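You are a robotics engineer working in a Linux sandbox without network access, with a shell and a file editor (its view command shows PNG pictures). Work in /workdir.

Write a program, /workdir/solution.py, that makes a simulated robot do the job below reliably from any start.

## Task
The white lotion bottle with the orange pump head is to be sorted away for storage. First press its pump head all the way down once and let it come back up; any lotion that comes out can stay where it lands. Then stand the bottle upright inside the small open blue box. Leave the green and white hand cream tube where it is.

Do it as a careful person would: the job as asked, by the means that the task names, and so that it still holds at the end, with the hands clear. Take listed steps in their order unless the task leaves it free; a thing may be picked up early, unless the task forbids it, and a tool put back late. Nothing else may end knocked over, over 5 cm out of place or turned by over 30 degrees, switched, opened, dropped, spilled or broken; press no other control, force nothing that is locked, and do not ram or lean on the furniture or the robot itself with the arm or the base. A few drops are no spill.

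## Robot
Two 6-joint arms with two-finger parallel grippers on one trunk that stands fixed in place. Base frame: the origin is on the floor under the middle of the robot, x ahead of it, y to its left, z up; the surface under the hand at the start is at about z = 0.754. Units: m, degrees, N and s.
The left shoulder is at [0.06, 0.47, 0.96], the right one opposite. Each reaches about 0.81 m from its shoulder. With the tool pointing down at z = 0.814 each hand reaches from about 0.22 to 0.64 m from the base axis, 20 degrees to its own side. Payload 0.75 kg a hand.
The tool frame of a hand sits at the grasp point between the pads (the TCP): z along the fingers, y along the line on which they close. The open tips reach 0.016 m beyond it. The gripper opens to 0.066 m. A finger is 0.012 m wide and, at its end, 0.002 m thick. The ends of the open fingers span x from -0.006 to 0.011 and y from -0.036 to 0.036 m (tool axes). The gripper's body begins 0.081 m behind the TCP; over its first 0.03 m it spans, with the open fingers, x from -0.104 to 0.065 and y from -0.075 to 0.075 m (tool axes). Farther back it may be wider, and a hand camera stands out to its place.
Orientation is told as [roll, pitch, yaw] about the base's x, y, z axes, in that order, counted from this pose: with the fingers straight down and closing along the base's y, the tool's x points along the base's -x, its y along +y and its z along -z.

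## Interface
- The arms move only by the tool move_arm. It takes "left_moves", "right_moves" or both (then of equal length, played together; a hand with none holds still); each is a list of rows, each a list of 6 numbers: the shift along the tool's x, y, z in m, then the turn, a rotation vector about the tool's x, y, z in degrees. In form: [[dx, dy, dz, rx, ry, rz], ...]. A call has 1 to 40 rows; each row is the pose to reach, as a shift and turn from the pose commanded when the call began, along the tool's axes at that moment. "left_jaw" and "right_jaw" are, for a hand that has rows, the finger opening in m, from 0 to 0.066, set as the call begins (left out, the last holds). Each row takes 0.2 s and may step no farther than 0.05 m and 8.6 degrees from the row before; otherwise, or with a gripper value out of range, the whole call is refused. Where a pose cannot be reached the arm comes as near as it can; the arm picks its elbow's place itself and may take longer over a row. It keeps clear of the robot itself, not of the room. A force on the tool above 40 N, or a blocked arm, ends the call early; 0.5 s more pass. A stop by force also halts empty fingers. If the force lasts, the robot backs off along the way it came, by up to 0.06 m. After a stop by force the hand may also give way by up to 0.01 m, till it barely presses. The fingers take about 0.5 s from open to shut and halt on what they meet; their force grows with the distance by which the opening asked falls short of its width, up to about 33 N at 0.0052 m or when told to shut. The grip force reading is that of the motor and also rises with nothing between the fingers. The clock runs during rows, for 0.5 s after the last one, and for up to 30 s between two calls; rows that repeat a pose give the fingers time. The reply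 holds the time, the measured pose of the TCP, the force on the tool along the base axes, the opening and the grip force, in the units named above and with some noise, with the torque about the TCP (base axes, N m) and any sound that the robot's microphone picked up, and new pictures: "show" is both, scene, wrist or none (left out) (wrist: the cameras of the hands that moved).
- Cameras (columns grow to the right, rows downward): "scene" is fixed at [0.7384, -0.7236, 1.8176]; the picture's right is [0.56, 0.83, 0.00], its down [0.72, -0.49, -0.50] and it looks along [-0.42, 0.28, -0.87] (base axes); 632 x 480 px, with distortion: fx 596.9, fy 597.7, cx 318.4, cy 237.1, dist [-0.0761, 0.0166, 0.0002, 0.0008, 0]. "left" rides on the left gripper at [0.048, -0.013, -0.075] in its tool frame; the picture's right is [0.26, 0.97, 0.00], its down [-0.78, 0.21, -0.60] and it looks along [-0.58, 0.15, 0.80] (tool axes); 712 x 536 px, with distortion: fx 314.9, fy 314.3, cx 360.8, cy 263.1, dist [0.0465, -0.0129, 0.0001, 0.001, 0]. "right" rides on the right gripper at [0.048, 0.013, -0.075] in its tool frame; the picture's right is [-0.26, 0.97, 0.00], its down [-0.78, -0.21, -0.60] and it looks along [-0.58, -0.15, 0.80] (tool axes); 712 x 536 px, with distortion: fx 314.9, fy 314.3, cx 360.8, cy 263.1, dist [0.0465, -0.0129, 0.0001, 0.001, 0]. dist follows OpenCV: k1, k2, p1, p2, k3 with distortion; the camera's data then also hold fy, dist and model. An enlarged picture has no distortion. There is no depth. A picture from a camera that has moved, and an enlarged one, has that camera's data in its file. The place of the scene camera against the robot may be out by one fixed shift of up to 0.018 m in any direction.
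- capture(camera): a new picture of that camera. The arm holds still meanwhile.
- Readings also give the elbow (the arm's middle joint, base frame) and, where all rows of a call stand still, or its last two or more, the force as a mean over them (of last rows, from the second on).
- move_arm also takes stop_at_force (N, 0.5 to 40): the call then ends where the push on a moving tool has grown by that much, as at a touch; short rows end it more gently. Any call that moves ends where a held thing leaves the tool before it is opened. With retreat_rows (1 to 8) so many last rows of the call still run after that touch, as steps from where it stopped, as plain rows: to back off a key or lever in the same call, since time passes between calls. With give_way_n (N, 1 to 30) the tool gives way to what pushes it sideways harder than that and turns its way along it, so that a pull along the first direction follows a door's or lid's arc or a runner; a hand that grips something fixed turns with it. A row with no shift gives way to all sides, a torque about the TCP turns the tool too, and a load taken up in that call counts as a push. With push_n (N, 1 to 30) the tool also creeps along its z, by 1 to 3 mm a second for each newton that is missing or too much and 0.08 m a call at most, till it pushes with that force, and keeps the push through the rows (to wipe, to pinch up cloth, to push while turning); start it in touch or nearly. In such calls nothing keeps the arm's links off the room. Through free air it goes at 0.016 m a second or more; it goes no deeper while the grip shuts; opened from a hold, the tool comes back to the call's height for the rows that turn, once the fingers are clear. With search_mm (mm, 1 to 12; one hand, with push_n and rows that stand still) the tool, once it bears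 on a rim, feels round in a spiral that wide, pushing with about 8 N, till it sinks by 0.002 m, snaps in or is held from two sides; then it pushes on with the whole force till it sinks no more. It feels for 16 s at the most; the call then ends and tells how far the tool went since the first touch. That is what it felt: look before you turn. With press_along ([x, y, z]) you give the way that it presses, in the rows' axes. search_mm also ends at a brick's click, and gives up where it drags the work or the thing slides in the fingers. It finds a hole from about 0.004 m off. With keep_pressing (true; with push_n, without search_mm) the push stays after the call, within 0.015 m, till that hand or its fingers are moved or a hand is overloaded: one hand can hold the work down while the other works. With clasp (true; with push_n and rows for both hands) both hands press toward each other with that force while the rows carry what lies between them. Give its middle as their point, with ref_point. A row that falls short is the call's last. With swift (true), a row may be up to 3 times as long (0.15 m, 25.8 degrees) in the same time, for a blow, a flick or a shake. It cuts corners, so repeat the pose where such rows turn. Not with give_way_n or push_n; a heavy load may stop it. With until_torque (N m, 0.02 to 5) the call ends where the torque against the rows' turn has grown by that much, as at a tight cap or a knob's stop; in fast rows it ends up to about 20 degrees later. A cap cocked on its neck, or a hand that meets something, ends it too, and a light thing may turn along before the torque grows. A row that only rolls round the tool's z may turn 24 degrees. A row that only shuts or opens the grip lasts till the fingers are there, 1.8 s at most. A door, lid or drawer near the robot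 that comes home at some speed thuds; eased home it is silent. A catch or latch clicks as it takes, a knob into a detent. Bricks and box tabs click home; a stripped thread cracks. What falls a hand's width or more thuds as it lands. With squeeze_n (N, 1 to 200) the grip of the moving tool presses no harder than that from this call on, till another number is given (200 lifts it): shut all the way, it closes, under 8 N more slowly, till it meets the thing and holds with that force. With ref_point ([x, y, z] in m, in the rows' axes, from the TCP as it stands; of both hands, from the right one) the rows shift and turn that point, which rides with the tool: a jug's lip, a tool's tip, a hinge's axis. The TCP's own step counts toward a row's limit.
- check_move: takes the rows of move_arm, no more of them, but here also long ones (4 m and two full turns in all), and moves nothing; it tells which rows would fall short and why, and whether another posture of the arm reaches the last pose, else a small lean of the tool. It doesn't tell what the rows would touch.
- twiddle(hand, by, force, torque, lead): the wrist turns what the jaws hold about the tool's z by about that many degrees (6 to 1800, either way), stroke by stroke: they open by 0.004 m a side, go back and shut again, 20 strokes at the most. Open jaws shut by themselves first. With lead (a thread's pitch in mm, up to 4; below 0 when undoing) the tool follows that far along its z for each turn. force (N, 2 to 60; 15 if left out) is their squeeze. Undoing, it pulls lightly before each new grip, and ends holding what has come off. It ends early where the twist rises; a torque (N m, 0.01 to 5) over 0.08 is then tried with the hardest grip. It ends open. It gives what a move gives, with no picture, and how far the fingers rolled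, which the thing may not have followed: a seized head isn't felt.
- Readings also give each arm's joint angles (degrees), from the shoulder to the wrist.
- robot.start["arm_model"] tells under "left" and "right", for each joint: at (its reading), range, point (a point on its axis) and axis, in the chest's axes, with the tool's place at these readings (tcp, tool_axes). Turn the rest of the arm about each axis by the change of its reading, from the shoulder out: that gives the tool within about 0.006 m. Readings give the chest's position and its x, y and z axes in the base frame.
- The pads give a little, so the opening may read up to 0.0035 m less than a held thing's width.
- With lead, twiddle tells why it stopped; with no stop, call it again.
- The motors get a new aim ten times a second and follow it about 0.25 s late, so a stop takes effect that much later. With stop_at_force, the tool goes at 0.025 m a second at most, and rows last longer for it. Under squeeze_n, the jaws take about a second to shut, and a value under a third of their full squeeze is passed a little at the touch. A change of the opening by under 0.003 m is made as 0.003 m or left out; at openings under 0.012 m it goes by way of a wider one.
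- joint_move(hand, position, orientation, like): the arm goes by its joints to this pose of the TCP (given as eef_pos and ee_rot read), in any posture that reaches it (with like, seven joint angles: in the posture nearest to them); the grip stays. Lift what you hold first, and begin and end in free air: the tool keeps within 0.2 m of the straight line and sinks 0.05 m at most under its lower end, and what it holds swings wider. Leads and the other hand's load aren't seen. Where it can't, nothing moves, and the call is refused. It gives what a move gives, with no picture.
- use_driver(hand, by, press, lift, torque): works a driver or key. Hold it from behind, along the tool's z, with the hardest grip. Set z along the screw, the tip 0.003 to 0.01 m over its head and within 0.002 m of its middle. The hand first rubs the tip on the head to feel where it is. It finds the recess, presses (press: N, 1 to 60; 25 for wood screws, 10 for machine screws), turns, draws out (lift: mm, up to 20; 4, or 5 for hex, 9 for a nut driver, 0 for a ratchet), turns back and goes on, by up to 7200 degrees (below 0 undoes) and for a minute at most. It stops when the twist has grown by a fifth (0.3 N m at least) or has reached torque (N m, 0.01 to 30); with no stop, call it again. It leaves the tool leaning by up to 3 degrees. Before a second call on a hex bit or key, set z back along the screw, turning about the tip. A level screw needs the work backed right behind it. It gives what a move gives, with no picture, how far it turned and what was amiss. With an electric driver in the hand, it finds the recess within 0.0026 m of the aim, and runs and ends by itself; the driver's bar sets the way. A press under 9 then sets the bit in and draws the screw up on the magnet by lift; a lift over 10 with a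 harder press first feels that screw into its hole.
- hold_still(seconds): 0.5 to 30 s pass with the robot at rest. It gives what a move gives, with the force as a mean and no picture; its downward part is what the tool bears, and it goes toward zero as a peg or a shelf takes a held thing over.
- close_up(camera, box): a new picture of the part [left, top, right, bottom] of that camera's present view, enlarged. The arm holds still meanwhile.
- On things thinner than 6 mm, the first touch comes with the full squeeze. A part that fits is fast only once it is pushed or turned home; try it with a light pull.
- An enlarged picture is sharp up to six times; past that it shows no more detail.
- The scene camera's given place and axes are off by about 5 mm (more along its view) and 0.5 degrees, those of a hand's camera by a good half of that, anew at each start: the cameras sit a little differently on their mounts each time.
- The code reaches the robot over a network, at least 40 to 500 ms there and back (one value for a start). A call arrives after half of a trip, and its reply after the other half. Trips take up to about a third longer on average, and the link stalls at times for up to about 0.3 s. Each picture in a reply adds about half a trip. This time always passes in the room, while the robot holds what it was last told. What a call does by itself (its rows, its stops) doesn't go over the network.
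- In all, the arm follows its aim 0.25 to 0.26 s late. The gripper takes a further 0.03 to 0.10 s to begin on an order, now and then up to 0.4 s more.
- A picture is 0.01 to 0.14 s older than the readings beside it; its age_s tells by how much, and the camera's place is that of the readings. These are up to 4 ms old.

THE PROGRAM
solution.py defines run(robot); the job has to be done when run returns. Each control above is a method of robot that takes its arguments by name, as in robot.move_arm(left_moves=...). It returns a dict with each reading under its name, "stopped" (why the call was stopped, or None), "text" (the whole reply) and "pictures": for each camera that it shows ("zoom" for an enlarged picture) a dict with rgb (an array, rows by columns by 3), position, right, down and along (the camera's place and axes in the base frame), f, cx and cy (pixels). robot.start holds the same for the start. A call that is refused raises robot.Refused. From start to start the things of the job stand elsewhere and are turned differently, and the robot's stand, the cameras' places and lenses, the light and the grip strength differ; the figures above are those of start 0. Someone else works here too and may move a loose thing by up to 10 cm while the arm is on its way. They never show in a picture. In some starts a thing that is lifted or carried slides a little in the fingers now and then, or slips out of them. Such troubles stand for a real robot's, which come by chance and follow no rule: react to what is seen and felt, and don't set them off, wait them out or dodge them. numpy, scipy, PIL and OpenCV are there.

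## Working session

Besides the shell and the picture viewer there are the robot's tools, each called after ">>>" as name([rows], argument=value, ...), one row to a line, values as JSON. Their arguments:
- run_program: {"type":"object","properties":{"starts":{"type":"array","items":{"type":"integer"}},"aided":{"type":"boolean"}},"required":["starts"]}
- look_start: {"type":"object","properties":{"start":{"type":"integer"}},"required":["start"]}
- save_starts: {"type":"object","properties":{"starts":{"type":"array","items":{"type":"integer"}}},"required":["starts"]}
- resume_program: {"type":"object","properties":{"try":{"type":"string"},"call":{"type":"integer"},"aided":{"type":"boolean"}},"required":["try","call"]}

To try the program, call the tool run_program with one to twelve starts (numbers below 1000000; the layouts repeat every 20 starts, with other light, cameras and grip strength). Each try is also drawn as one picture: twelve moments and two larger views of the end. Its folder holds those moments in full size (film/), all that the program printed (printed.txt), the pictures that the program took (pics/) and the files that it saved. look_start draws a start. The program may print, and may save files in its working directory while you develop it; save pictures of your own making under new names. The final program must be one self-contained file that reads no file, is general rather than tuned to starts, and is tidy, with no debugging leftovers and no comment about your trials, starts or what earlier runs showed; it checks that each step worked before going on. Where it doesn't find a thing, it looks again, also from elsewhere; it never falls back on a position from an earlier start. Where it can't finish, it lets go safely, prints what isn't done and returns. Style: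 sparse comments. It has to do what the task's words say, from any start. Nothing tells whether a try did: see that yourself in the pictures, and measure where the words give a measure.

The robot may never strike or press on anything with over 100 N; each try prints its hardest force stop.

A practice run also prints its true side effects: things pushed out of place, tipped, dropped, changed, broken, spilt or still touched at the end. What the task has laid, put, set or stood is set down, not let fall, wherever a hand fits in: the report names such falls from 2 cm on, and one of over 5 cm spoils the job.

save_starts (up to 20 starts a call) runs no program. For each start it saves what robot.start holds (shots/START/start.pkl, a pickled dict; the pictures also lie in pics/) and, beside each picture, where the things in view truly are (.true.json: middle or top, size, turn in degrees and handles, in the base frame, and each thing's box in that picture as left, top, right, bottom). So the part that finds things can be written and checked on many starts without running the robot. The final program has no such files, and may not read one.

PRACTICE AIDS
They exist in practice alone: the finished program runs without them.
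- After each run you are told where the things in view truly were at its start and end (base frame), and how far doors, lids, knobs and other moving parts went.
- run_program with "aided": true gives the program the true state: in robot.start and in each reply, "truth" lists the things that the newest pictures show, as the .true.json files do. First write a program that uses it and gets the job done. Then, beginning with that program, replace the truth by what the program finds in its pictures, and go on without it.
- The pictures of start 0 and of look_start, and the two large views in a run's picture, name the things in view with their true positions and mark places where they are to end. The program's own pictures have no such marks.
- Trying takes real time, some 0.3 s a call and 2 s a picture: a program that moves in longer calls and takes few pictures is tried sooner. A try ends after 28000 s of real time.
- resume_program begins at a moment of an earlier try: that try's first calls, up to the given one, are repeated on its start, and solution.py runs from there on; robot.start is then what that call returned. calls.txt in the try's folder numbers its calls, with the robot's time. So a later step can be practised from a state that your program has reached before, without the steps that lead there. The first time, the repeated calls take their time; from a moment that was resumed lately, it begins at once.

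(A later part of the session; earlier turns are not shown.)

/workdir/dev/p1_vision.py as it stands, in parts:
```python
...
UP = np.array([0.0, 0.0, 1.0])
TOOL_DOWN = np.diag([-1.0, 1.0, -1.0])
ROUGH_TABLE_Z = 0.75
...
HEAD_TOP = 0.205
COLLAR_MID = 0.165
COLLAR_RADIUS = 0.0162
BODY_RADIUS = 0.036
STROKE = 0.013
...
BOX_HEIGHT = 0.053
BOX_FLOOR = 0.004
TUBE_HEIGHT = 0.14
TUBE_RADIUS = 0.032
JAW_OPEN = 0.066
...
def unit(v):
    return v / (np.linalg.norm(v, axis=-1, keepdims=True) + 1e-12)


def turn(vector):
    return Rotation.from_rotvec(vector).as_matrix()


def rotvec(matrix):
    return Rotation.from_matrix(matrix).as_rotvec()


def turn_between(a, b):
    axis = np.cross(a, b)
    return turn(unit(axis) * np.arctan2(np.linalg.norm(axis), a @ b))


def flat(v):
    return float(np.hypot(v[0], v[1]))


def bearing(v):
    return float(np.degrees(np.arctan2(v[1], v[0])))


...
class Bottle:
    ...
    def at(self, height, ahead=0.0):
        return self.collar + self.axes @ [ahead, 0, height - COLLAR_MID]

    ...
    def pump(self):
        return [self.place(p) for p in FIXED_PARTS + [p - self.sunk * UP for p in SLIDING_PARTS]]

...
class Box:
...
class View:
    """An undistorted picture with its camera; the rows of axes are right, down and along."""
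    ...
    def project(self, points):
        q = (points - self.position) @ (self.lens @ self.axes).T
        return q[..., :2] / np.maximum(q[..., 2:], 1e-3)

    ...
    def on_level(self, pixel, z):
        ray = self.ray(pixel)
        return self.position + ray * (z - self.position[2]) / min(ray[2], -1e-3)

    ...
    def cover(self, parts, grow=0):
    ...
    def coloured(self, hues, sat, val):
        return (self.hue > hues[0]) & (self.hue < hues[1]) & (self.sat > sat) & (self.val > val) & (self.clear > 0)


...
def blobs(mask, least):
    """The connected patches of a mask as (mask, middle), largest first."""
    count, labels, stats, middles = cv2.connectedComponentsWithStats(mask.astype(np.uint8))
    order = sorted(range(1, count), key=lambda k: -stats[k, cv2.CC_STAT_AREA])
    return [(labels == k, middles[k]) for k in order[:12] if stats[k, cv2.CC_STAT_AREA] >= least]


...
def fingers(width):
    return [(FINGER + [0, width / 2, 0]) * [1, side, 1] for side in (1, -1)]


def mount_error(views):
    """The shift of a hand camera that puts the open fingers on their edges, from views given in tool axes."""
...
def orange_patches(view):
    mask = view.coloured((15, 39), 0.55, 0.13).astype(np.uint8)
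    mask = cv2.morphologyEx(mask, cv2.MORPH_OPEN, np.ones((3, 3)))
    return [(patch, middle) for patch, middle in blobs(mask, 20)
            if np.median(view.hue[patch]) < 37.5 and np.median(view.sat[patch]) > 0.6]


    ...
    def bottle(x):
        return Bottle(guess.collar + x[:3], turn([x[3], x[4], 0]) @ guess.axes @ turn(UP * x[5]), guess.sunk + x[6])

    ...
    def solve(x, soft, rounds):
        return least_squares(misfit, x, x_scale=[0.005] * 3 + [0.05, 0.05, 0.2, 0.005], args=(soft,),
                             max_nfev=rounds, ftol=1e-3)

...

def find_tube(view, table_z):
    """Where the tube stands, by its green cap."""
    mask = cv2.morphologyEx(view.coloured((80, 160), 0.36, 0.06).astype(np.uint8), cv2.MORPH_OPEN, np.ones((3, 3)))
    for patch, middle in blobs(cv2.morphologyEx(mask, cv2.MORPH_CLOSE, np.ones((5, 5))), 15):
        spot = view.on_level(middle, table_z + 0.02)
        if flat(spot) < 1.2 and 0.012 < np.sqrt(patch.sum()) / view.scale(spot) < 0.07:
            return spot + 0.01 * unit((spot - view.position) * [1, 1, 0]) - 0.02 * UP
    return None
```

```bash
cd /workdir; cat > dev/t4.py <<'EOF'
import sys,pickle,time,json; sys.path.insert(0,'dev')
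from p1_vision import *
np.set_printoptions(precision=1,suppress=True,linewidth=200)
def view(p): return View(p,np.array(p['position']),np.array([p['right'],p['down'],p['along']]))
for i in range(20):
    s=pickle.load(open(f'shots/{i}/start.pkl','rb'))
    v=view(s['pictures']['scene'])
    rgb=cv2.GaussianBlur(v.rgb,(0,0),1.0); g=(rgb[...,1]-np.maximum(rgb[...,0],rgb[...,2]))/(rgb[...,1]+.05)
    print(i,[(int(p.sum()),round(float(g[p].max()),2),(v.on_level(m,.77)[:2]*100).round().tolist()) for p,m in blobs(g>.075,8)[:4]])
EOF
python3 dev/t4.py
```

```text
0 [(220, 0.24, [46.0, -21.0]), (10, 0.09, [24.0, -21.0])]
1 [(499, 0.31, [31.0, 19.0]), (146, 0.14, [26.0, 9.0])]
2 [(341, 0.28, [32.0, 26.0]), (19, 0.09, [21.0, 25.0])]
3 []
4 [(221, 0.29, [34.0, 26.0]), (79, 0.15, [19.0, 28.0])]
5 [(569, 0.36, [29.0, 7.0]), (180, 0.2, [18.0, -5.0])]
6 [(65, 0.2, [27.0, 11.0])]
7 [(143, 0.2, [61.0, -64.0]), (22, 0.1, [15.0, -49.0]), (10, 0.1, [-10.0, 77.0]), (9, 0.09, [15.0, -12.0])]
8 [(92, 0.2, [72.0, -44.0])]
9 [(419, 0.34, [31.0, 22.0]), (159, 0.18, [18.0, 20.0])]
10 [(254, 0.34, [28.0, 8.0]), (108, 0.15, [13.0, 8.0])]
11 [(399, 0.27, [41.0, 14.0]), (45, 0.1, [41.0, 4.0])]
12 [(331, 0.3, [31.0, 30.0]), (140, 0.13, [22.0, 28.0])]
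13 [(359, 0.33, [29.0, 16.0]), (141, 0.16, [20.0, 13.0])]
14 [(74, 0.33, [47.0, 22.0]), (45, 0.13, [187.0, -74.0])]
15 [(114, 0.26, [27.0, -12.0]), (54, 0.12, [16.0, -10.0])]
16 [(186, 0.29, [32.0, 12.0]), (10, 0.09, [20.0, 13.0])]
17 [(210, 0.34, [21.0, 32.0]), (196, 0.37, [193.0, 10.0]), (124, 0.3, [165.0, -17.0]), (61, 0.11, [26.0, 32.0])]
18 [(77, 0.32, [42.0, 30.0]), (64, 0.27, [46.0, 31.0]), (19, 0.1, [47.0, 23.0])]
19 []
```

```bash
cd /workdir; python3 - <<'EOF'
s=open('dev/p1_vision.py').read()
a=s.index('def find_tube')
s=s[:a]+'''def find_tube(view, table_z):
    """Where the tube stands, by its green cap."""
    red, green, blue = cv2.split(cv2.GaussianBlur(view.rgb, (0, 0), 1))
    greenness = (green - np.maximum(red, blue)) / (green + 0.05) * view.clear
    mask = cv2.morphologyEx((greenness > 0.1).astype(np.uint8), cv2.MORPH_CLOSE, np.ones((5, 5)))
    for patch, middle in blobs(mask, 20):
        spot = view.on_level(middle, table_z + 0.025)
        if flat(spot) < 1.2 and greenness[patch].max() > 0.17 and np.sqrt(patch.sum()) / view.scale(spot) < 0.09:
            return spot + 0.015 * unit((spot - view.position) * [1, 1, 0]) - 0.025 * UP
    return None
'''
open('dev/p1_vision.py','w').write(s)
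EOF
cat > dev/p2_arm.py <<'EOF'


UPPER_ARM, FOREARM, WRIST_TO_TCP = 0.306, 0.300, 0.200
TRUNK_FRONT, TRUNK_SIDE = 0.22, 0.62
FINGER_TIP = np.array([0.004, 0.0, 0.016])
PAD_MIDDLE = np.array([0.002, 0.0, 0.004])
CARRY_HEIGHT = BOX_HEIGHT + 0.018


class Setback(Exception):
    """A step didn't work; a fresh look and another attempt may help."""


class GiveUp(Exception):
    """The job can't be finished."""


def tool_axes(heading, tilt):
    """Fingers down, leaning by tilt degrees toward the heading and closing level."""
    return Rotation.from_euler("yz", [-tilt, heading], degrees=True).as_matrix() @ TOOL_DOWN


def picture_axes(picture):
    return np.array([picture["right"], picture["down"], picture["along"]])


class Camera:
    """The fixed scene camera; shift brings its given place in line with the arms."""

    def __init__(self, robot, name):
        self.robot, self.name = robot, name
        self.first = robot.start["pictures"][name]
        self.shift = np.zeros(3)

    def place(self):
        return self.first["position"] + self.shift, picture_axes(self.first)

    def view(self, picture):
        return View(picture, *self.place())

    def look(self):
        return self.view(self.robot.capture(camera=self.name)["pictures"][self.name])

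    def zoom(self, point, radius):
        position, axes = self.place()
        x, y, z = axes @ (point - position)
        rows, columns = self.first["rgb"].shape[:2]
        scale = self.first["f"] / max(z, 0.01)
        size = np.array([columns, rows])
        half = max(radius * scale / rows, 1 / 12) * size
        if half[1] > 0.42 * rows:
            return self.look()
        middle = np.clip([self.first["cx"] + x * scale, self.first["cy"] + y * scale], half, size - half)
        box = [int(v) for v in np.r_[middle - half, middle + half]]
        return self.view(self.robot.close_up(camera=self.name, box=box)["pictures"]["zoom"])

    def align(self, seen, known):
        self.shift = self.shift + known.collar - seen.collar


class Hand(Camera):
    """An arm with its gripper and camera; twist is the turn from the tool's read axes to its true ones."""

    def __init__(self, robot, name):
        super().__init__(robot, name)
        start = robot.start
        self.shoulder = np.add(start["chest position"], start["arm_model"][name]["point"][1])
        self.twist = np.eye(3)
        self.note(start)
        self.mount = (self.first["position"] - self.position) @ self.read_axes
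        self.mount_axes = picture_axes(self.first) @ self.read_axes
        self.finger_views = []
        self.learn_mount(self.first)

    def note(self, reply):
        self.position = np.array(reply[self.name + "_eef_pos"])
        self.read_axes = Rotation.from_euler("xyz", reply[self.name + "_ee_rot"], degrees=True).as_matrix() @ TOOL_DOWN
        self.force = np.array(reply[self.name + "_ft_force"])
        self.width = reply[self.name + "_grip_width"]

    @property
    def axes(self):
        return self.read_axes @ self.twist

    def point(self, offset):
        return self.position + self.axes @ offset

    def learn_mount(self, picture):
        if self.width > JAW_OPEN - 0.001 and picture["f"] == self.first["f"] and len(self.finger_views) < 4:
            self.finger_views.append(View(picture, self.mount, self.mount_axes))
            self.shift = mount_error(self.finger_views)

    def place(self):
        return self.point(self.mount + self.shift), self.mount_axes @ self.axes.T

    def view(self, picture):
        self.read_axes = Rotation.from_matrix(picture_axes(picture).T @ self.mount_axes).as_matrix()
        self.position = picture["position"] - self.read_axes @ self.mount
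        self.learn_mount(picture)
        view = super().view(picture)
        roots = [[[0.028, side * (self.width / 2 + y), -0.05] for y in (0.004, 0.04)] for side in (1, -1)]
        shapes = [np.vstack(pair) @ self.axes.T + self.position for pair in zip(fingers(self.width), roots)]
        view.clear[view.cover(shapes, 0.0004 * view.scale(self.position))] = 0
        return view

    def correct(self, rotation):
        self.twist = self.read_axes.T @ rotation @ self.axes

    def align(self, seen, known):
        eye = self.place()[0]
        rotation = Rotation.align_vectors([unit(known.collar - eye), known.axes[:, 2]],
                                          [unit(seen.collar - eye), seen.axes[:, 2]], [100, 1])[0]
        self.correct(rotation.as_matrix())
        eye = self.place()[0]
        moved = self.position + rotation.apply(seen.collar - self.position)
        moved = eye + unit(moved - eye) * np.linalg.norm(known.collar - eye)
        self.correct(turn_between(unit(moved - self.position), unit(known.collar - self.position)))

    def heading(self, point):
        return bearing(point - self.shoulder)

    def strain(self, position, axes):
        """How awkward a pose is for this arm: about 0 where easy, infinite where it is not to be used."""
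        wrist = position - WRIST_TO_TCP * axes[:, 2] - self.shoulder
        span = np.linalg.norm(wrist)
        if span > 0.595 or flat(wrist) < 0.13:
            return np.inf
        fold = np.arccos((span ** 2 + FOREARM ** 2 - UPPER_ARM ** 2) / (2 * span * FOREARM))
        slope = np.arctan2(wrist[2], flat(wrist)) - fold
        below_forearm = unit(wrist * [1, 1, 0]) * np.sin(slope) - UP * np.cos(slope)
        bend = np.degrees(np.arcsin(np.clip(axes[:, 2] @ below_forearm, -1, 1)))
        if bend < 5:
            return np.inf
        return (max(0, span - 0.54) / 0.03) ** 3 + (max(0, 20 - bend) / 12) ** 2 \
            + (max(0, 0.22 - flat(wrist)) / 0.05) ** 2

    def play(self, poses, jaw=None, **options):
        """Passes through poses, one to a row; tells why the call stopped early, if it did."""
        rows = [np.r_[(position - self.position) @ self.read_axes,
                      np.degrees(rotvec(self.read_axes.T @ axes @ self.twist.T))].tolist() for position, axes in poses]
        options[self.name + "_moves"] = rows
        if jaw is not None:
            options[self.name + "_jaw"] = jaw
        reply = self.robot.move_arm(**options)
        self.note(reply)
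        return reply["stopped"]

    def move(self, position, axes=None, pace=0.03, rest=1, **options):
        """Goes straight to a pose, easing in and out, at no more than pace metres a row."""
        shift = position - self.position
        swing = np.zeros(3) if axes is None else rotvec(axes @ self.axes.T)
        count = int(np.clip(np.ceil(1.5 * max(np.linalg.norm(shift) / pace, np.linalg.norm(swing) / 0.12)), 1, 38))
        shares = [t * t * (3 - 2 * t) for t in np.arange(1, count + 1) / count] + [1] * rest
        stopped = self.play([(self.position + s * shift, turn(s * swing) @ self.axes) for s in shares[:40]], **options)
        if stopped:
            raise Setback(f"the {self.name} hand was stopped: {stopped}")

    def settle(self, position, axes, within=0.003, **options):
        """Moves, then takes out what the soft joints leave over."""
        self.move(position, axes, **options)
        for _ in range(3):
            miss, swing = position - self.position, rotvec(axes @ self.axes.T)
            if max(np.linalg.norm(miss), 0.1 * np.linalg.norm(swing)) < within:
                break
            if np.linalg.norm(miss) > 0.05:
                raise Setback(f"the {self.name} hand fell short")
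            self.move(self.position + 0.8 * miss, turn(0.8 * swing) @ self.axes, pace=0.015)

    def step_down(self, depth, line, axes):
        """Aims lower by depth while steering toward the vertical through line; gives how far the hand sank."""
        height = self.position[2]
        sideways = np.clip(line - self.position, -0.004, 0.004) * [0.8, 0.8, 0]
        self.move(self.position + sideways - depth * UP, turn(0.7 * rotvec(axes @ self.axes.T)) @ self.axes, rest=2)
        return height - self.position[2]

    def set_jaw(self, width):
        self.move(self.position, rest=3, jaw=width)


@dataclass
class Carry:
    hand: Hand
    tilt: float
    headings: np.ndarray
    path: np.ndarray
    cost: float


def nozzle_room(bottle, axes):
    """The least gap between nozzle and fingers as these come in open along their axis and shut on the collar."""
    nozzle = np.array([[x, y, z - COLLAR_MID] for x, w, low in ((0.02, 0.008, 0.195), (0.029, 0.0065, 0.195),
                                                               (0.0375, 0.005, 0.188))
                       for y in (-w, w) for z in (low, HEAD_TOP)])
    x, y, z = (nozzle @ bottle.axes.T @ axes + PAD_MIDDLE).T
    back = np.arange(0, 0.07, 0.01)[:, None]
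    half_gap = np.where(back > 0, JAW_OPEN / 2 - 0.003, COLLAR_RADIUS)
    from_tip = FINGER_TIP[2] - z - back
    return np.max([np.abs(x - PAD_MIDDLE[0]) - 0.006 - 0.33 * from_tip, half_gap - np.abs(y), -from_tip], 0).min()


def carry_paths(start, end, tubes):
    """Ways for the bottle's foot that keep clear of the tube and the trunk, with a cost for each."""
    t = np.linspace(0, 1, 9)[:, None]
    across = unit(np.cross(UP, end - start))
    for bulge in (0, 0.05, -0.05, 0.1, -0.1, 0.16, -0.16):
        path = start + t * (end - start) + 4 * t * (1 - t) * bulge * across
        gaps = [np.linalg.norm((path - tube)[:, :2], axis=1) for tube in tubes]
        by_tube = any(gap.min() < min(BODY_RADIUS + TUBE_RADIUS + 0.03, gap[0], gap[-1]) - 0.004 for gap in gaps)
        front = min(TRUNK_FRONT + BODY_RADIUS + 0.03, start[0], end[0])
        by_trunk = np.any((path[:, 0] < front - 0.002) & (np.abs(path[:, 1]) < TRUNK_SIDE + 0.06))
        if not by_tube and not by_trunk:
            yield path, 5 * abs(bulge)


def plan_carry(hand, bottle, end, tubes):
    """The easiest way for a hand to take the bottle by its collar and stand it at end."""
    start = bottle.at(0)
    best = Carry(hand, 0, None, None, np.inf)
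    for path, detour in list(carry_paths(start, end, tubes))[:2]:
        for tilt in range(0, 75, 5):
            def strain(foot, heading, lifts=(0, CARRY_HEIGHT)):
                axes = tool_axes(heading, tilt)
                return max(hand.strain(foot + (COLLAR_MID + lift) * UP - axes @ PAD_MIDDLE, axes) for lift in lifts)

            fixed = detour + ((tilt - 25) / 40) ** 2 + strain(end, hand.heading(end))
            for skew in sorted(range(-60, 61, 10), key=abs):
                if fixed + (skew / 45) ** 2 >= best.cost:
                    break
                headings = np.array([hand.heading(foot) for foot in path]) + np.linspace(skew, 0, len(path))
                room = nozzle_room(bottle, tool_axes(headings[0], tilt))
                cost = fixed + (skew / 45) ** 2 + (max(0, 0.008 - room) / 0.003) ** 2 + strain(start, headings[0])
                if room > 0.002 and cost < best.cost and \
                        all(strain(*pair, lifts=[CARRY_HEIGHT]) < np.inf for pair in zip(path, headings)):
                    best = Carry(hand, tilt, headings, path, cost)
    return best


def plan_leg(hands, bottle, box, tubes):
    """The next carry: into the box, or to a spot on the way from where a second grip gets there more easily."""
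    start = bottle.at(0)
    best = min((plan_carry(hand, bottle, box.centre, tubes) for hand in hands), key=lambda plan: plan.cost)
    least, final = best.cost - 2.5, True
    for distance in np.arange(0.05, flat(box.centre - start) - 0.14, 0.03):
        spot = start + distance * unit(box.centre - start)
        if least < 0 or any(flat(spot - tube) < 0.11 for tube in tubes):
            continue
        for hand in hands:
            first = plan_carry(hand, bottle, spot, tubes)
            if first.cost < least:
                yaw = np.radians(first.headings[-1] - first.headings[0])
                moved = Bottle(spot + COLLAR_MID * UP, turn(yaw * UP) @ bottle.axes)
                cost = first.cost + min(plan_carry(other, moved, box.centre, tubes).cost for other in hands)
                if cost < least:
                    best, least, final = first, cost, False
    if best.cost == np.inf:
        raise GiveUp("no arm can bring the bottle to the box")
    return best, final


def plan_press(hands, bottle):
    options = []
    for hand in hands:
        for tilt in range(5, 65, 5):
            axes = tool_axes(hand.heading(bottle.collar), tilt)
            position = bottle.at(HEAD_TOP + 0.02) - axes @ FINGER_TIP
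            options.append((hand.strain(position, axes) + (tilt / 35) ** 2, hand, axes))
    cost, hand, axes = min(options, key=lambda option: option[0])
    if cost == np.inf:
        raise GiveUp("no arm reaches the pump")
    return hand, axes
EOF
cat > dev/t5.py <<'EOF'
import sys,pickle,time,json
exec(open('dev/p1_vision.py').read()+open('dev/p2_arm.py').read())
class Rb: pass
for i in range(20):
    r=Rb(); r.start=pickle.load(open(f'shots/{i}/start.pkl','rb')); T={}
    for c in ['scene','right','left']:
        for x in json.load(open(f'shots/{i}/pics/000_{c}.true.json'))['things']: T[x['name'][-5:]]=x
    hands=[Hand(r,'left'),Hand(r,'right')]
    b=Bottle(np.array(T[' pump']['handles'][0])-[0,0,.04],turn(UP*np.radians(T['ottle']['yaw']+180))); box=Box(np.array(T['d box']['top'])-[0,0,.004],0,1)
    tubes=[np.array(T[' tube']['centre'])] if ' tube' in T else []
    h,ax=plan_press(hands,b); o='%d press %s %.0f'%(i,h.name,np.degrees(np.arccos(-ax[2,2]))); t=time.time()
    for k in range(3):
        p,fin=plan_leg(hands,b,box,tubes); sp=[np.linalg.norm(p.path[j]+(COLLAR_MID+CARRY_HEIGHT)*UP-.204*tool_axes(p.headings[j],p.tilt)[:,2]-p.hand.shoulder) for j in(0,-1)]
        o+=' | %s tilt %d skew %.0f cost %.1f room %.1f span %.3f %.3f'%(p.hand.name,p.tilt,p.headings[0]-p.hand.heading(b.collar),p.cost,1000*nozzle_room(b,tool_axes(p.headings[0],p.tilt)),*sp)
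        if fin: break
        b=Bottle(p.path[-1]+COLLAR_MID*UP,turn(np.radians(p.headings[-1]-p.headings[0])*UP)@b.axes)
    print(o,'%.1fs'%(time.time()-t))
EOF
python3 dev/t5.py
```

```text
0 press right 5 | right tilt 25 skew 0 cost 0.0 room 13.8 span 0.412 0.334 0.0s
1 press left 5 | left tilt 45 skew -30 cost 1.1 room 16.0 span 0.432 0.559 0.0s
2 press left 5 | left tilt 35 skew 0 cost 0.2 room 18.5 span 0.437 0.554 | right tilt 45 skew -40 cost 2.2 room 7.3 span 0.568 0.479 0.2s
3 press left 10 | right tilt 55 skew 30 cost 1.3 room 20.8 span 0.544 0.558 0.0s
4 press left 5 | left tilt 50 skew -60 cost 2.2 room 8.9 span 0.477 0.544 0.0s
5 press left 15 | right tilt 45 skew 30 cost 4.0 room 4.0 span 0.572 0.467 0.3s
6 press left 5 | right tilt 45 skew -20 cost 1.4 room 8.1 span 0.567 0.484 0.0s
7 press right 5 | right tilt 25 skew 30 cost 0.6 room 6.9 span 0.442 0.422 0.0s
8 press right 10 | right tilt 25 skew 0 cost 0.0 room 12.9 span 0.494 0.436 0.0s
9 press left 5 | left tilt 45 skew 40 cost 1.1 room 7.8 span 0.415 0.547 0.0s
10 press right 25 | right tilt 45 skew -50 cost 1.5 room 7.6 span 0.548 0.520 0.0s
11 press left 30 | right tilt 50 skew 0 cost 6.0 room 16.4 span 0.590 0.489 0.1s
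12 press left 5 | left tilt 55 skew 50 cost 2.6 room 20.7 span 0.377 0.562 0.4s
13 press left 20 | left tilt 50 skew 30 cost 1.2 room 7.5 span 0.476 0.556 0.0s
14 press left 20 | left tilt 45 skew -30 cost 0.9 room 7.8 span 0.482 0.557 | right tilt 55 skew 20 cost 8.6 room 6.2 span 0.594 0.496 0.2s
15 press right 5 | right tilt 5 skew 0 cost 0.5 room 6.6 span 0.452 0.315 0.0s
16 press right 30 | right tilt 45 skew -40 cost 1.1 room 7.4 span 0.541 0.509 0.0s
17 press left 5 | left tilt 25 skew 10 cost 0.0 room 8.0 span 0.384 0.464 0.0s
18 press left 5 | left tilt 65 skew -60 cost 4.8 room 22.2 span 0.426 0.575 0.2s
19 press left 5 | left tilt 40 skew -30 cost 0.6 room 8.3 span 0.293 0.456 0.0s
```

```bash
cd /workdir; python3 - <<'EOF'
s=open('dev/p2_arm.py').read()
s=s.replace('''def carry_paths(''','''def tube_room(foot, axes, tubes):
    """The least gap between a tube and the underside of the gripper that holds the standing bottle."""
    underside = np.array([[0.065, -0.03, -0.081], [0.065, 0.03, -0.081], [0.035, -0.075, -0.06],
                          [0.035, 0.075, -0.06], [0.065, 0, -0.12]])
    points = (underside - PAD_MIDDLE) @ axes.T + foot + COLLAR_MID * UP
    above = points[:, 2] - foot[2] - TUBE_HEIGHT
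    return min([np.maximum(above, np.linalg.norm((points - tube)[:, :2], axis=1) - TUBE_RADIUS - 0.02).min()
                for tube in tubes], default=1.0)


def carry_paths(''')
s=s.replace('''                axes = tool_axes(heading, tilt)
                return max(hand''','''                axes = tool_axes(heading, tilt)
                if 0 in lifts and tube_room(foot, axes, tubes) < 0.02:
                    return np.inf
                return max(hand''')
open('dev/p2_arm.py','w').write(s)
EOF
cat > dev/p3_job.py <<'EOF'


def recentred(view, guess, reach):
    """The guess, shifted across the view onto the largest orange patch within reach of it."""
    middle = guess.at(0.185)
    for _, pixel in orange_patches(view):
        shift = (pixel - view.project(middle)) @ view.axes[:2] / view.scale(middle)
        if np.linalg.norm(shift) < reach:
            return replace(guess, collar=guess.collar + shift)
    return guess


def good(found, least):
    return found is not None and found.quality >= least


class Job:
    def __init__(self, robot):
        self.robot = robot
        self.scene = Camera(robot, "scene")
        self.hands = [Hand(robot, "left"), Hand(robot, "right")]
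        self.table_z = ROUGH_TABLE_Z
        self.bottle = self.box = None
        self.tubes = []
        self.holder = self.grip = None
        self.pressed = self.stored = False

    def other(self, hand):
        return self.hands[hand is self.hands[0]]

    # Looking

    def search_views(self):
        """The scene camera's view, then the hands' views from more and more places."""
        yield self.scene, self.scene.look()
        for inward in (45, 0, -40):
            for hand in self.hands:
                heading = np.radians(-inward * np.sign(hand.shoulder[1]))
                spot = hand.shoulder + 0.55 * np.array([np.cos(heading), np.sin(heading), 0])
                self.stand_by(hand, np.r_[spot[:2], self.table_z + 0.1])
                yield hand, hand.look()
            yield self.scene, self.scene.look()

    def find_bottle(self):
        for camera, view in self.search_views():
            for _, pixel in orange_patches(view)[:3]:
                middle = view.on_level(pixel, self.table_z + 0.185)
                if flat(middle) > 1.3:
                    continue
                fixed = camera is self.scene
                seen = fit_pump(camera.zoom(middle, 0.07), Bottle(middle - 0.02 * UP, np.eye(3)),
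                                [0.04, 0.04, 0.012 if fixed else 0.03], 1 if fixed else 5, any_yaw=True)
                if good(seen, 0.5):
                    self.bottle = replace(seen, axes=turn_between(seen.axes[:, 2], UP) @ seen.axes)
                    if not fixed:
                        self.adopt(camera, seen)
                    return
        raise GiveUp("no upright bottle is to be seen")

    def find_box(self):
        for camera, view in self.search_views():
            blue = view.coloured((208, 232), 0.42, 0.06)
            for _, pixel in blobs(blue & ~view.cover([self.bottle.place(BODY)], 3), 10)[:4]:
                guess = view.on_level(pixel, self.table_z + 0.03) - 0.03 * UP
                if flat(guess) < 1.3:
                    rough = fit_box(view, guess, 0.09, self.bottle)
                    if good(rough, 0.12):
                        self.box = fit_box(camera.zoom(rough.centre + 0.03 * UP, 0.11), rough.centre, 0.03, self.bottle)
                        if good(self.box, 0.3):
                            return
        raise GiveUp("the blue box is not to be seen")

    def note_tube(self, view):
        tube = find_tube(view, self.table_z)
        if tube is not None:
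            self.tubes = self.tubes[-1:] + [tube]

    def adopt(self, hand, seen):
        """Takes over a hand's sight of the standing bottle; its seeming lean is the hand's own."""
        level = turn_between(seen.axes[:, 2], UP)
        hand.correct(level)
        self.bottle = Bottle(hand.position + level @ (seen.collar - hand.position), level @ seen.axes, seen.sunk)

    def inspect(self, hand, first=False):
        view = hand.look()
        seen = None if first else fit_pump(view, self.bottle, 0.01, 1.5)
        if not good(seen, 0.6):
            seen = fit_pump(view, recentred(view, self.bottle, 0.12), 0.03, 4, any_yaw=True)
        if not good(seen, 0.55) or seen.lean > 14:
            raise Setback("the bottle doesn't stand where it was seen")
        before = self.bottle
        self.adopt(hand, seen)
        if np.linalg.norm(self.bottle.collar - before.collar) > (0.06 if first else 0.018) \
                or self.bottle.axes[:, 0] @ before.axes[:, 0] < np.cos(np.radians(20)):
            raise Setback("the bottle has moved")

    def box_from(self, camera):
        """The box as a camera at a distance sees it against the bottle, whose place the arms know."""
        middle = self.bottle.at(0.185)
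        fixed = camera is self.scene
        doubt = 0.045 if fixed else 0.015 + 0.13 * np.linalg.norm(middle - camera.place()[0])
        view = camera.zoom(middle, 0.03 + doubt)
        seen = fit_pump(view, recentred(view, self.bottle, 0.02 + doubt), 0.01, 1 if fixed else 4)
        if good(seen, 0.3):
            camera.align(seen, self.bottle)
        elif not fixed:
            return None
        view = camera.zoom(self.box.centre + 0.04 * UP, 0.17)
        box = fit_box(view, np.r_[self.box.centre[:2], self.table_z], 0.14, self.bottle)
        return box if good(box, 0.2) else None

    def locate_box(self, cameras):
        """Joins the cameras' sights of the box, each surer across its view than along it."""
        sights = [(camera, self.box_from(camera)) for camera in cameras]
        sights = sorted([s for s in sights if s[1] is not None], key=lambda s: -s[1].quality)
        if not sights:
            return False
        best = sights[0][1]
        weight, total = np.zeros((2, 2)), np.zeros(2)
        for camera, box in sights:
            if flat(box.centre - best.centre) < 0.025:
                along = unit((box.centre - camera.place()[0])[:2])
                share = np.eye(2) - 0.7 * np.outer(along, along)
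                weight, total = weight + share, total + share @ box.centre[:2]
        self.box = replace(best, centre=np.r_[np.linalg.solve(weight, total), self.table_z])
        return True

    # Moving

    def withdraw(self, hand):
        """Backs a low hand out along its fingers, then up past the pump."""
        for direction, most in ((-hand.axes[:, 2], 0.09), (UP, 0.2)):
            lack = self.table_z + HEAD_TOP + 0.035 - hand.point(FINGER_TIP)[2]
            if lack > 0.005:
                hand.move(hand.position + direction * min(most, lack / max(direction[2], 0.1)), pace=0.015)

    def stand_by(self, hand, watch):
        """Parks a hand high and near its shoulder, with its camera on a point."""
        self.withdraw(hand)
        distance = flat(watch - hand.shoulder)
        out = np.clip(distance - 0.3, 0.22, 0.3)
        position = hand.shoulder + out * unit((watch - hand.shoulder) * [1, 1, 0])
        position[2] = self.table_z + 0.36
        slant = np.degrees(np.arctan2(distance - out + 0.07, position[2] + 0.05 - watch[2]))
        hand.move(position, tool_axes(hand.heading(watch), np.clip(slant - 26, 0, 45)), pace=0.04, jaw=JAW_OPEN)

    def close_in(self, hand, axes, aim, within, first=False):
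        """Brings the hand to aim(bottle) under its own camera."""
        for attempt in range(4):
            hand.settle(aim(self.bottle), axes, within, pace=0.035 if first else 0.015)
            self.inspect(hand, first and attempt == 0)
            if np.linalg.norm(aim(self.bottle) - hand.position) < 1.5 * within:
                return
        if np.linalg.norm(aim(self.bottle) - hand.position) > 3 * within:
            raise Setback("the hand doesn't come to rest at the bottle")

    # Pressing

    def press_pump(self):
        hand, axes = plan_press(self.hands, self.bottle)
        self.stand_by(self.other(hand), self.bottle.at(0.1))

        def over(height, back=0.0):
            return lambda bottle: bottle.at(HEAD_TOP + height, 0.002) - axes @ (FINGER_TIP + [0, 0, back])

        self.close_in(hand, axes, over(0.025, 0.04), 0.01, first=True)
        self.close_in(hand, axes, over(0.018), 0.003)
        self.table_z = self.bottle.at(0)[2]
        hand.set_jaw(0)
        touch = over(0)(self.bottle)
        try:
            self.push_home(hand, axes, touch)
        finally:
            self.ease_off(hand, axes, touch)
        self.close_in(hand, axes, over(0.025, 0.02), 0.01, first=True)

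    def push_home(self, hand, axes, touch):
        """Pushes down in small steps till the head is seen to be down and the hand sinks no further."""
        sunk, stalls = 0.0, 0
        for _ in range(30):
            sank = hand.step_down(0.005, touch, axes)
            depth = touch[2] - hand.position[2]
            hard = hand.force[2] > 33 or np.linalg.norm(hand.force) > 36
            stalls = stalls + 1 if sank < 0.001 else 0
            if depth > 0.007 or hard:
                guess = replace(self.bottle, sunk=float(np.clip(depth, 0, STROKE)))
                seen = fit_pump(hand.look(), guess, 0.005, 2, pressed=True)
                if not good(seen, 0.3):
                    raise Setback("the pump isn't under the fingers")
                sunk = seen.sunk
                if sunk > STROKE - 0.0015 and (stalls > 1 or hard or depth > STROKE + 0.008):
                    self.pressed = True
                    return
                if hard or depth > STROKE + 0.012:
                    break
        raise Setback(f"the pump went down only {1000 * sunk:.0f} mm")

    def ease_off(self, hand, axes, touch):
        for _ in range(10):
            if hand.position[2] > touch[2] + 0.01:
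                break
            hand.step_down(-0.015, touch, axes)
        hand.set_jaw(JAW_OPEN)

    # Carrying

    def take(self, plan):
        hand, axes = plan.hand, tool_axes(plan.headings[0], plan.tilt)

        def behind(back, height=0.0):
            return lambda bottle: bottle.collar + height * UP - axes @ (PAD_MIDDLE + [0, 0, back])

        back = min(0.08 / -axes[2, 2], 0.13)
        self.close_in(hand, axes, behind(back, 0.09 + back * axes[2, 2]), 0.006, first=True)
        self.close_in(hand, axes, behind(0.06), 0.004)
        self.close_in(hand, axes, behind(0.02), 0.003)
        self.close_in(hand, axes, behind(0), 0.002)
        hand.set_jaw(0)
        self.holder = hand
        self.hold(self.bottle)
        self.check_grip()

    def hold(self, bottle):
        hand = self.holder
        self.bottle = bottle
        self.grip = Bottle((bottle.collar - hand.position) @ hand.axes, hand.axes.T @ bottle.axes)

    def held(self):
        return Bottle(self.holder.point(self.grip.collar), self.holder.axes @ self.grip.axes)

    def check_grip(self):
        hand = self.holder
        view = hand.look()
        seen = fit_pump(view, self.held(), 0.006, 4)
        if abs(hand.width - 2 * COLLAR_RADIUS) > 0.006 or not good(seen, 0.4):
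            raise Setback("the collar isn't in the grip")
        self.hold(seen)

    def pose_for(self, foot, heading):
        """The tool's pose that holds the bottle upright with its foot at a place."""
        axes = turn_between(self.held().axes[:, 2], UP) @ self.holder.axes
        axes = turn(np.radians(heading + 90 - bearing(axes[:, 1])) * UP) @ axes
        return foot - axes @ self.grip.at(0), axes

    def carry(self, plan, final):
        hand = plan.hand
        lift = np.r_[0, 0, self.table_z + CARRY_HEIGHT]
        stops = [foot * [1, 1, 0] + lift for foot in [self.bottle.at(0), *plan.path[1:]]]
        hand.settle(*self.pose_for(stops[0], plan.headings[0]), 0.005, pace=0.015)
        self.check_grip()
        for k in (2, 4, 6, 8):
            hand.move(*self.pose_for(stops[k], plan.headings[k]), pace=0.02)
        hand.settle(*self.pose_for(stops[-1], plan.headings[-1]))
        spot = plan.path[-1]
        for _ in range(3 * final):
            self.check_grip()
            if not self.locate_box([self.other(hand), self.scene]):
                raise Setback("the box is hidden")
            spot = self.box.centre + BOX_FLOOR * UP
            miss = flat(spot - self.bottle.at(0))
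            hand.settle(*self.pose_for(spot * [1, 1, 0] + lift, hand.heading(spot)), pace=0.02)
            if miss < 0.012:
                break
        self.set_down(spot)

    def set_down(self, spot):
        hand = self.holder
        position, axes = self.pose_for(spot, hand.heading(spot))
        blocked = 0.0
        for _ in range(25):
            left = hand.position[2] - position[2]
            step = float(np.clip(left - 0.002, 0.004, 0.014))
            sank = hand.step_down(step, position, axes)
            blocked = blocked + step - sank if sank < 0.4 * step else 0.0
            if blocked > (0.005 if left < 0.012 else 0.018) or left < -0.012:
                break
        if hand.position[2] - position[2] > 0.015:
            raise Setback("the bottle came down on something")
        self.release()

    def release(self):
        hand, self.bottle = self.holder, self.held()
        position, axes = hand.position, hand.axes
        hand.move(position + 0.002 * UP, rest=3, jaw=JAW_OPEN)
        self.holder = None
        hand.settle(position - 0.02 * axes[:, 2], axes, 0.005, pace=0.01)
        self.withdraw(hand)

    def store_bottle(self):
        self.find_box()
        self.locate_box([self.scene])
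        self.note_tube(self.scene.look())
        plan, final = plan_leg(self.hands, self.bottle, self.box, self.tubes)
        self.stand_by(self.other(plan.hand), plan.path[-1] + 0.12 * UP)
        self.take(plan)
        self.table_z = self.bottle.at(0)[2]
        self.carry(plan, final)
        self.inspect(plan.hand, first=True)
        if final and self.locate_box([self.other(plan.hand), self.scene]):
            self.stored = flat(self.bottle.at(0) - self.box.centre) < 0.03

    def work(self):
        self.find_bottle()
        for _ in range(6):
            try:
                if not self.pressed:
                    self.press_pump()
                self.store_bottle()
                if self.stored:
                    return
            except Setback as setback:
                print("Trying again:", setback)
                if self.holder:
                    raise GiveUp("holding")
                for hand in self.hands:
                    self.withdraw(hand)
                self.find_bottle()


def run(robot):
    job = Job(robot)
    try:
        job.work()
    except (GiveUp, Setback, robot.Refused) as trouble:
        print("Stopping:", trouble)
    print("pressed", job.pressed, "stored", job.stored)
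EOF
cat > dev/wrap.py <<'EOF'


# ---- development wrapper ----
import pickle as _pk, time as _time
np.set_printoptions(precision=1, suppress=True, linewidth=220)
_run = run
_D = {'log': [], 'pic': 0, 'truth': {}, 'fits': [], 'job': None}
def _say(*a): _D['log'].append(' '.join(str(x) for x in a))
def _true():
    T = _D['truth']
    if ' pump' not in T or 'ottle' not in T: return None
    top = np.array(T[' pump']['handles'][0]); mid = np.array(T['ottle']['centre'])
    ax = -np.array(T[' pump']['axis']); ax = unit(ax + unit(top - mid))
    return Bottle((mid + ax * 0.0765 + top + ax * (T[' pump']['now'] - 0.04)) / 2, turn_between(UP, ax) @ turn(UP * np.radians(T['ottle']['yaw'] + 180)), T[' pump']['now'])
class _Proxy:
    def __init__(s, r): s.r = r; s.start = r.start; s.Refused = r.Refused; s.keep(r.start)
    def keep(s, r):
        for t in r.get('truth') or []: _D['truth'][t['name'][-5:]] = t
    def __getattr__(s, n):
        def f(**k):
            r = getattr(s.r, n)(**k); s.keep(r); _D['pic'] += 1
            if r.get('pictures'): _D['picture'] = list(r['pictures'].values())[0]
            if n == 'move_arm':
                h = 'left' if 'left_moves' in k else 'right'; b = _true()
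                extra = [l for l in r['text'].split('\n') if not l.startswith(('t:', 'left', 'right', 'chest'))]
                _say('  #%d' % _D['pic'], r['t'], h[0], len(k[h + '_moves']), np.array(r[h + '_eef_pos']) * 1000, np.array(r[h + '_ee_rot']), 'F', np.array(r[h + '_ft_force']), 'w', r[h + '_grip_width'], r['stopped'] or '', extra or '',
                     '' if b is None else '| %s lean %.1f sunk %.1f' % (b.collar * 1000, b.lean, b.sunk * 1000))
                _D['maxF'] = max(_D.get('maxF', 0), np.linalg.norm(r[h + '_ft_force']))
            return r
        return f
_fp, _fb = fit_pump, fit_box
def _keep(kind, view, a, k):
    _D['fits'].append(dict(kind=kind, call=_D['pic'], picture=_D.get('picture'), position=view.position, axes=view.axes, clear=np.packbits(view.clear), a=[vars(x) if isinstance(x, Bottle) else x for x in a], k=k, truth=dict(_D['truth']), held=_D['job'].holder is not None))
def fit_pump(view, *a, **k):
    r = _fp(view, *a, **k); b = _true(); _keep('pump', view, a, k)
    _say('  #%d pump' % _D['pic'], None if r is None else 'q%.2f %s lean %.1f sunk %.1f' % (r.quality, r.collar * 1000, r.lean, r.sunk * 1000), '' if r is None or b is None else 'err %s' % ((r.collar - b.collar) * 1000))
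    return r
def fit_box(view, *a, **k):
    r = _fb(view, *a, **k); b = _true(); _keep('box', view, a, k); e = ''
    if b is not None and 'd box' in _D['truth']:
        x = np.array(_D['truth']['d box']['top']); e = 'err %s relerr %s' % ((r.centre - x)[:2] * 1000, (r.centre - a[2].at(0) - x + b.at(0))[:2] * 1000)
    _say('  #%d box q%.2f' % (_D['pic'], r.quality), r.centre * 1000, 'from', view.position * 100, e)
    return r
def _trace(cls, name):
    g = getattr(cls, name)
    def f(s, *a, **k):
        _D['job'] = s
        _say(name, *[x.name if isinstance(x, Camera) else ('%s tilt %d heads %s cost %.1f' % (x.hand.name, x.tilt, x.headings[[0, -1]], x.cost) if isinstance(x, Carry) else '') for x in a])
        try: r = g(s, *a, **k)
        except Exception as e: _say('!!', name, repr(e)); raise
        b = _true()
        if b is not None and s.bottle is not None and name in ('inspect', 'check_grip', 'locate_box'):
            _say('  =', name, 'collar err', (s.bottle.collar - b.collar) * 1000, 'foot err', (s.bottle.at(0) - b.at(0)) * 1000,
                 'FUSED %s' % ((s.box.centre - s.bottle.at(0) - _D['truth']['d box']['top'] + b.at(0))[:2] * 1000) if name == 'locate_box' else '')
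        if name == 'check_grip': _say('  grip', s.grip.collar * 1000, s.grip.axes[:, 2] * 57.3)
        return r
    setattr(cls, name, f)
for _n in 'find_bottle find_box inspect locate_box stand_by press_pump push_home ease_off take check_grip carry set_down release store_bottle put_back right_bottle'.split():
    if hasattr(Job, _n): _trace(Job, _n)
def run(robot):
    t = _time.process_time()
    try: _run(_Proxy(robot))
    finally:
        print('maxF %.0f cpu %.0f' % (_D.get('maxF', 0), _time.process_time() - t))
        if _D['job']: _say('mount', [h.shift * 1000 for h in _D['job'].hands], 'twist', [np.degrees(rotvec(h.twist)) for h in _D['job'].hands])
        open('trace.txt', 'w').write('\n'.join(_D['log']) + '\n'); _pk.dump(_D['fits'], open('fits.pkl', 'wb'))
EOF
cat > dev/build.sh <<'EOF'
cd /workdir
cat dev/p1_vision.py dev/p2_arm.py dev/p3_job.py > dev/final.py
if [ "$1" = final ]; then cp dev/final.py solution.py; else cat dev/final.py dev/wrap.py $1 > solution.py; fi
python3 -c "import ast;ast.parse(open('solution.py').read())"; wc -l dev/final.py
EOF
sh dev/build.sh; df -h /workdir | tail -1
```

```text
969 dev/final.py
/dev/vda        252G  1.6G   80G   2% /
```

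>>> run_program(starts=[1,16], aided=true)

```text
start 1: the program ran to its end; ended at 130 s after 141 calls; force stops 1, the hardest at 40 N; side effects: none; picture: runs/005_start1/film.png
truly, at the start (base frame, m): body lotion pump bottle pump middle [0.365, 0.04, 0.944], slid to -0.0 (shut 0.0, open 0.013); body lotion pump bottle middle [0.359, 0.048, 0.834], turned 128.0 degrees; card box top [0.549, 0.0, 0.75], turned -25.0 degrees; hand cream tube middle [0.305, 0.154, 0.816], turned -51.0 degrees
truly, at the end (base frame, m): body lotion pump bottle pump middle [0.359, 0.037, 0.944], slid to -0.0 (shut 0.0, open 0.013); body lotion pump bottle middle [0.358, 0.046, 0.834], turned 99.0 degrees; card box top [0.549, 0.0, 0.75], turned -25.0 degrees; hand cream tube middle [0.305, 0.154, 0.816], turned -51.0 degrees; gift box middle [0.549, 0.0, 0.772], turned -25.0 degrees
truly, parts that move: body lotion pump bottle pump slides from 0 (shut) to 13 (open) mm: -0 at the start, -0 to 13 on the way, -0 at the end
Trying again: the left hand was stopped: stopped in row 3 (left hand): the force on the tool passed its limit at 40 N (the readings are from after the stop); the commanded pose is now the measured one
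Trying again: the pump went down only 9 mm
Trying again: the left hand was stopped: stopped in row 4 (left hand): the held thing left the tool; the commanded pose is now the measured one
Stopping: holding
pressed True stored False
maxF 39 cpu 5

start 16: the program ran to its end; ended at 206 s after 161 calls; force stops 0; side effects: none; picture: runs/005_start16/film.png
truly, at the start (base frame, m): body lotion pump bottle pump middle [0.466, -0.014, 0.944], slid to -0.0 (shut 0.0, open 0.013); body lotion pump bottle middle [0.475, -0.013, 0.834], turned 10.0 degrees; card box top [0.621, -0.194, 0.75], turned 102.0 degrees; hand cream tube middle [0.314, 0.111, 0.816], turned -45.0 degrees
truly, at the end (base frame, m): body lotion pump bottle pump middle [0.466, -0.014, 0.944], slid to -0.0 (shut 0.0, open 0.013); body lotion pump bottle middle [0.476, -0.013, 0.834], turned 10.0 degrees; card box top [0.621, -0.194, 0.75], turned 102.0 degrees; hand cream tube middle [0.314, 0.111, 0.816], turned -45.0 degrees; gift box middle [0.621, -0.194, 0.772], turned 102.0 degrees
truly, parts that move: body lotion pump bottle pump slides from 0 (shut) to 13 (open) mm: -0 at the start, -0 to 13 on the way, -0 at the end; binder clip jaw turns from 0 (shut) to 40 (open) degrees: -0 at the start, -0 to -0 on the way, -0 at the end
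Trying again: the bottle doesn't stand where it was seen
Trying again: the bottle doesn't stand where it was seen
Trying again: the bottle doesn't stand where it was seen
Trying again: the bottle doesn't stand where it was seen
Trying again: the bottle doesn't stand where it was seen
Trying again: the bottle doesn't stand where it was seen
pressed True stored False
maxF 28 cpu 12
```

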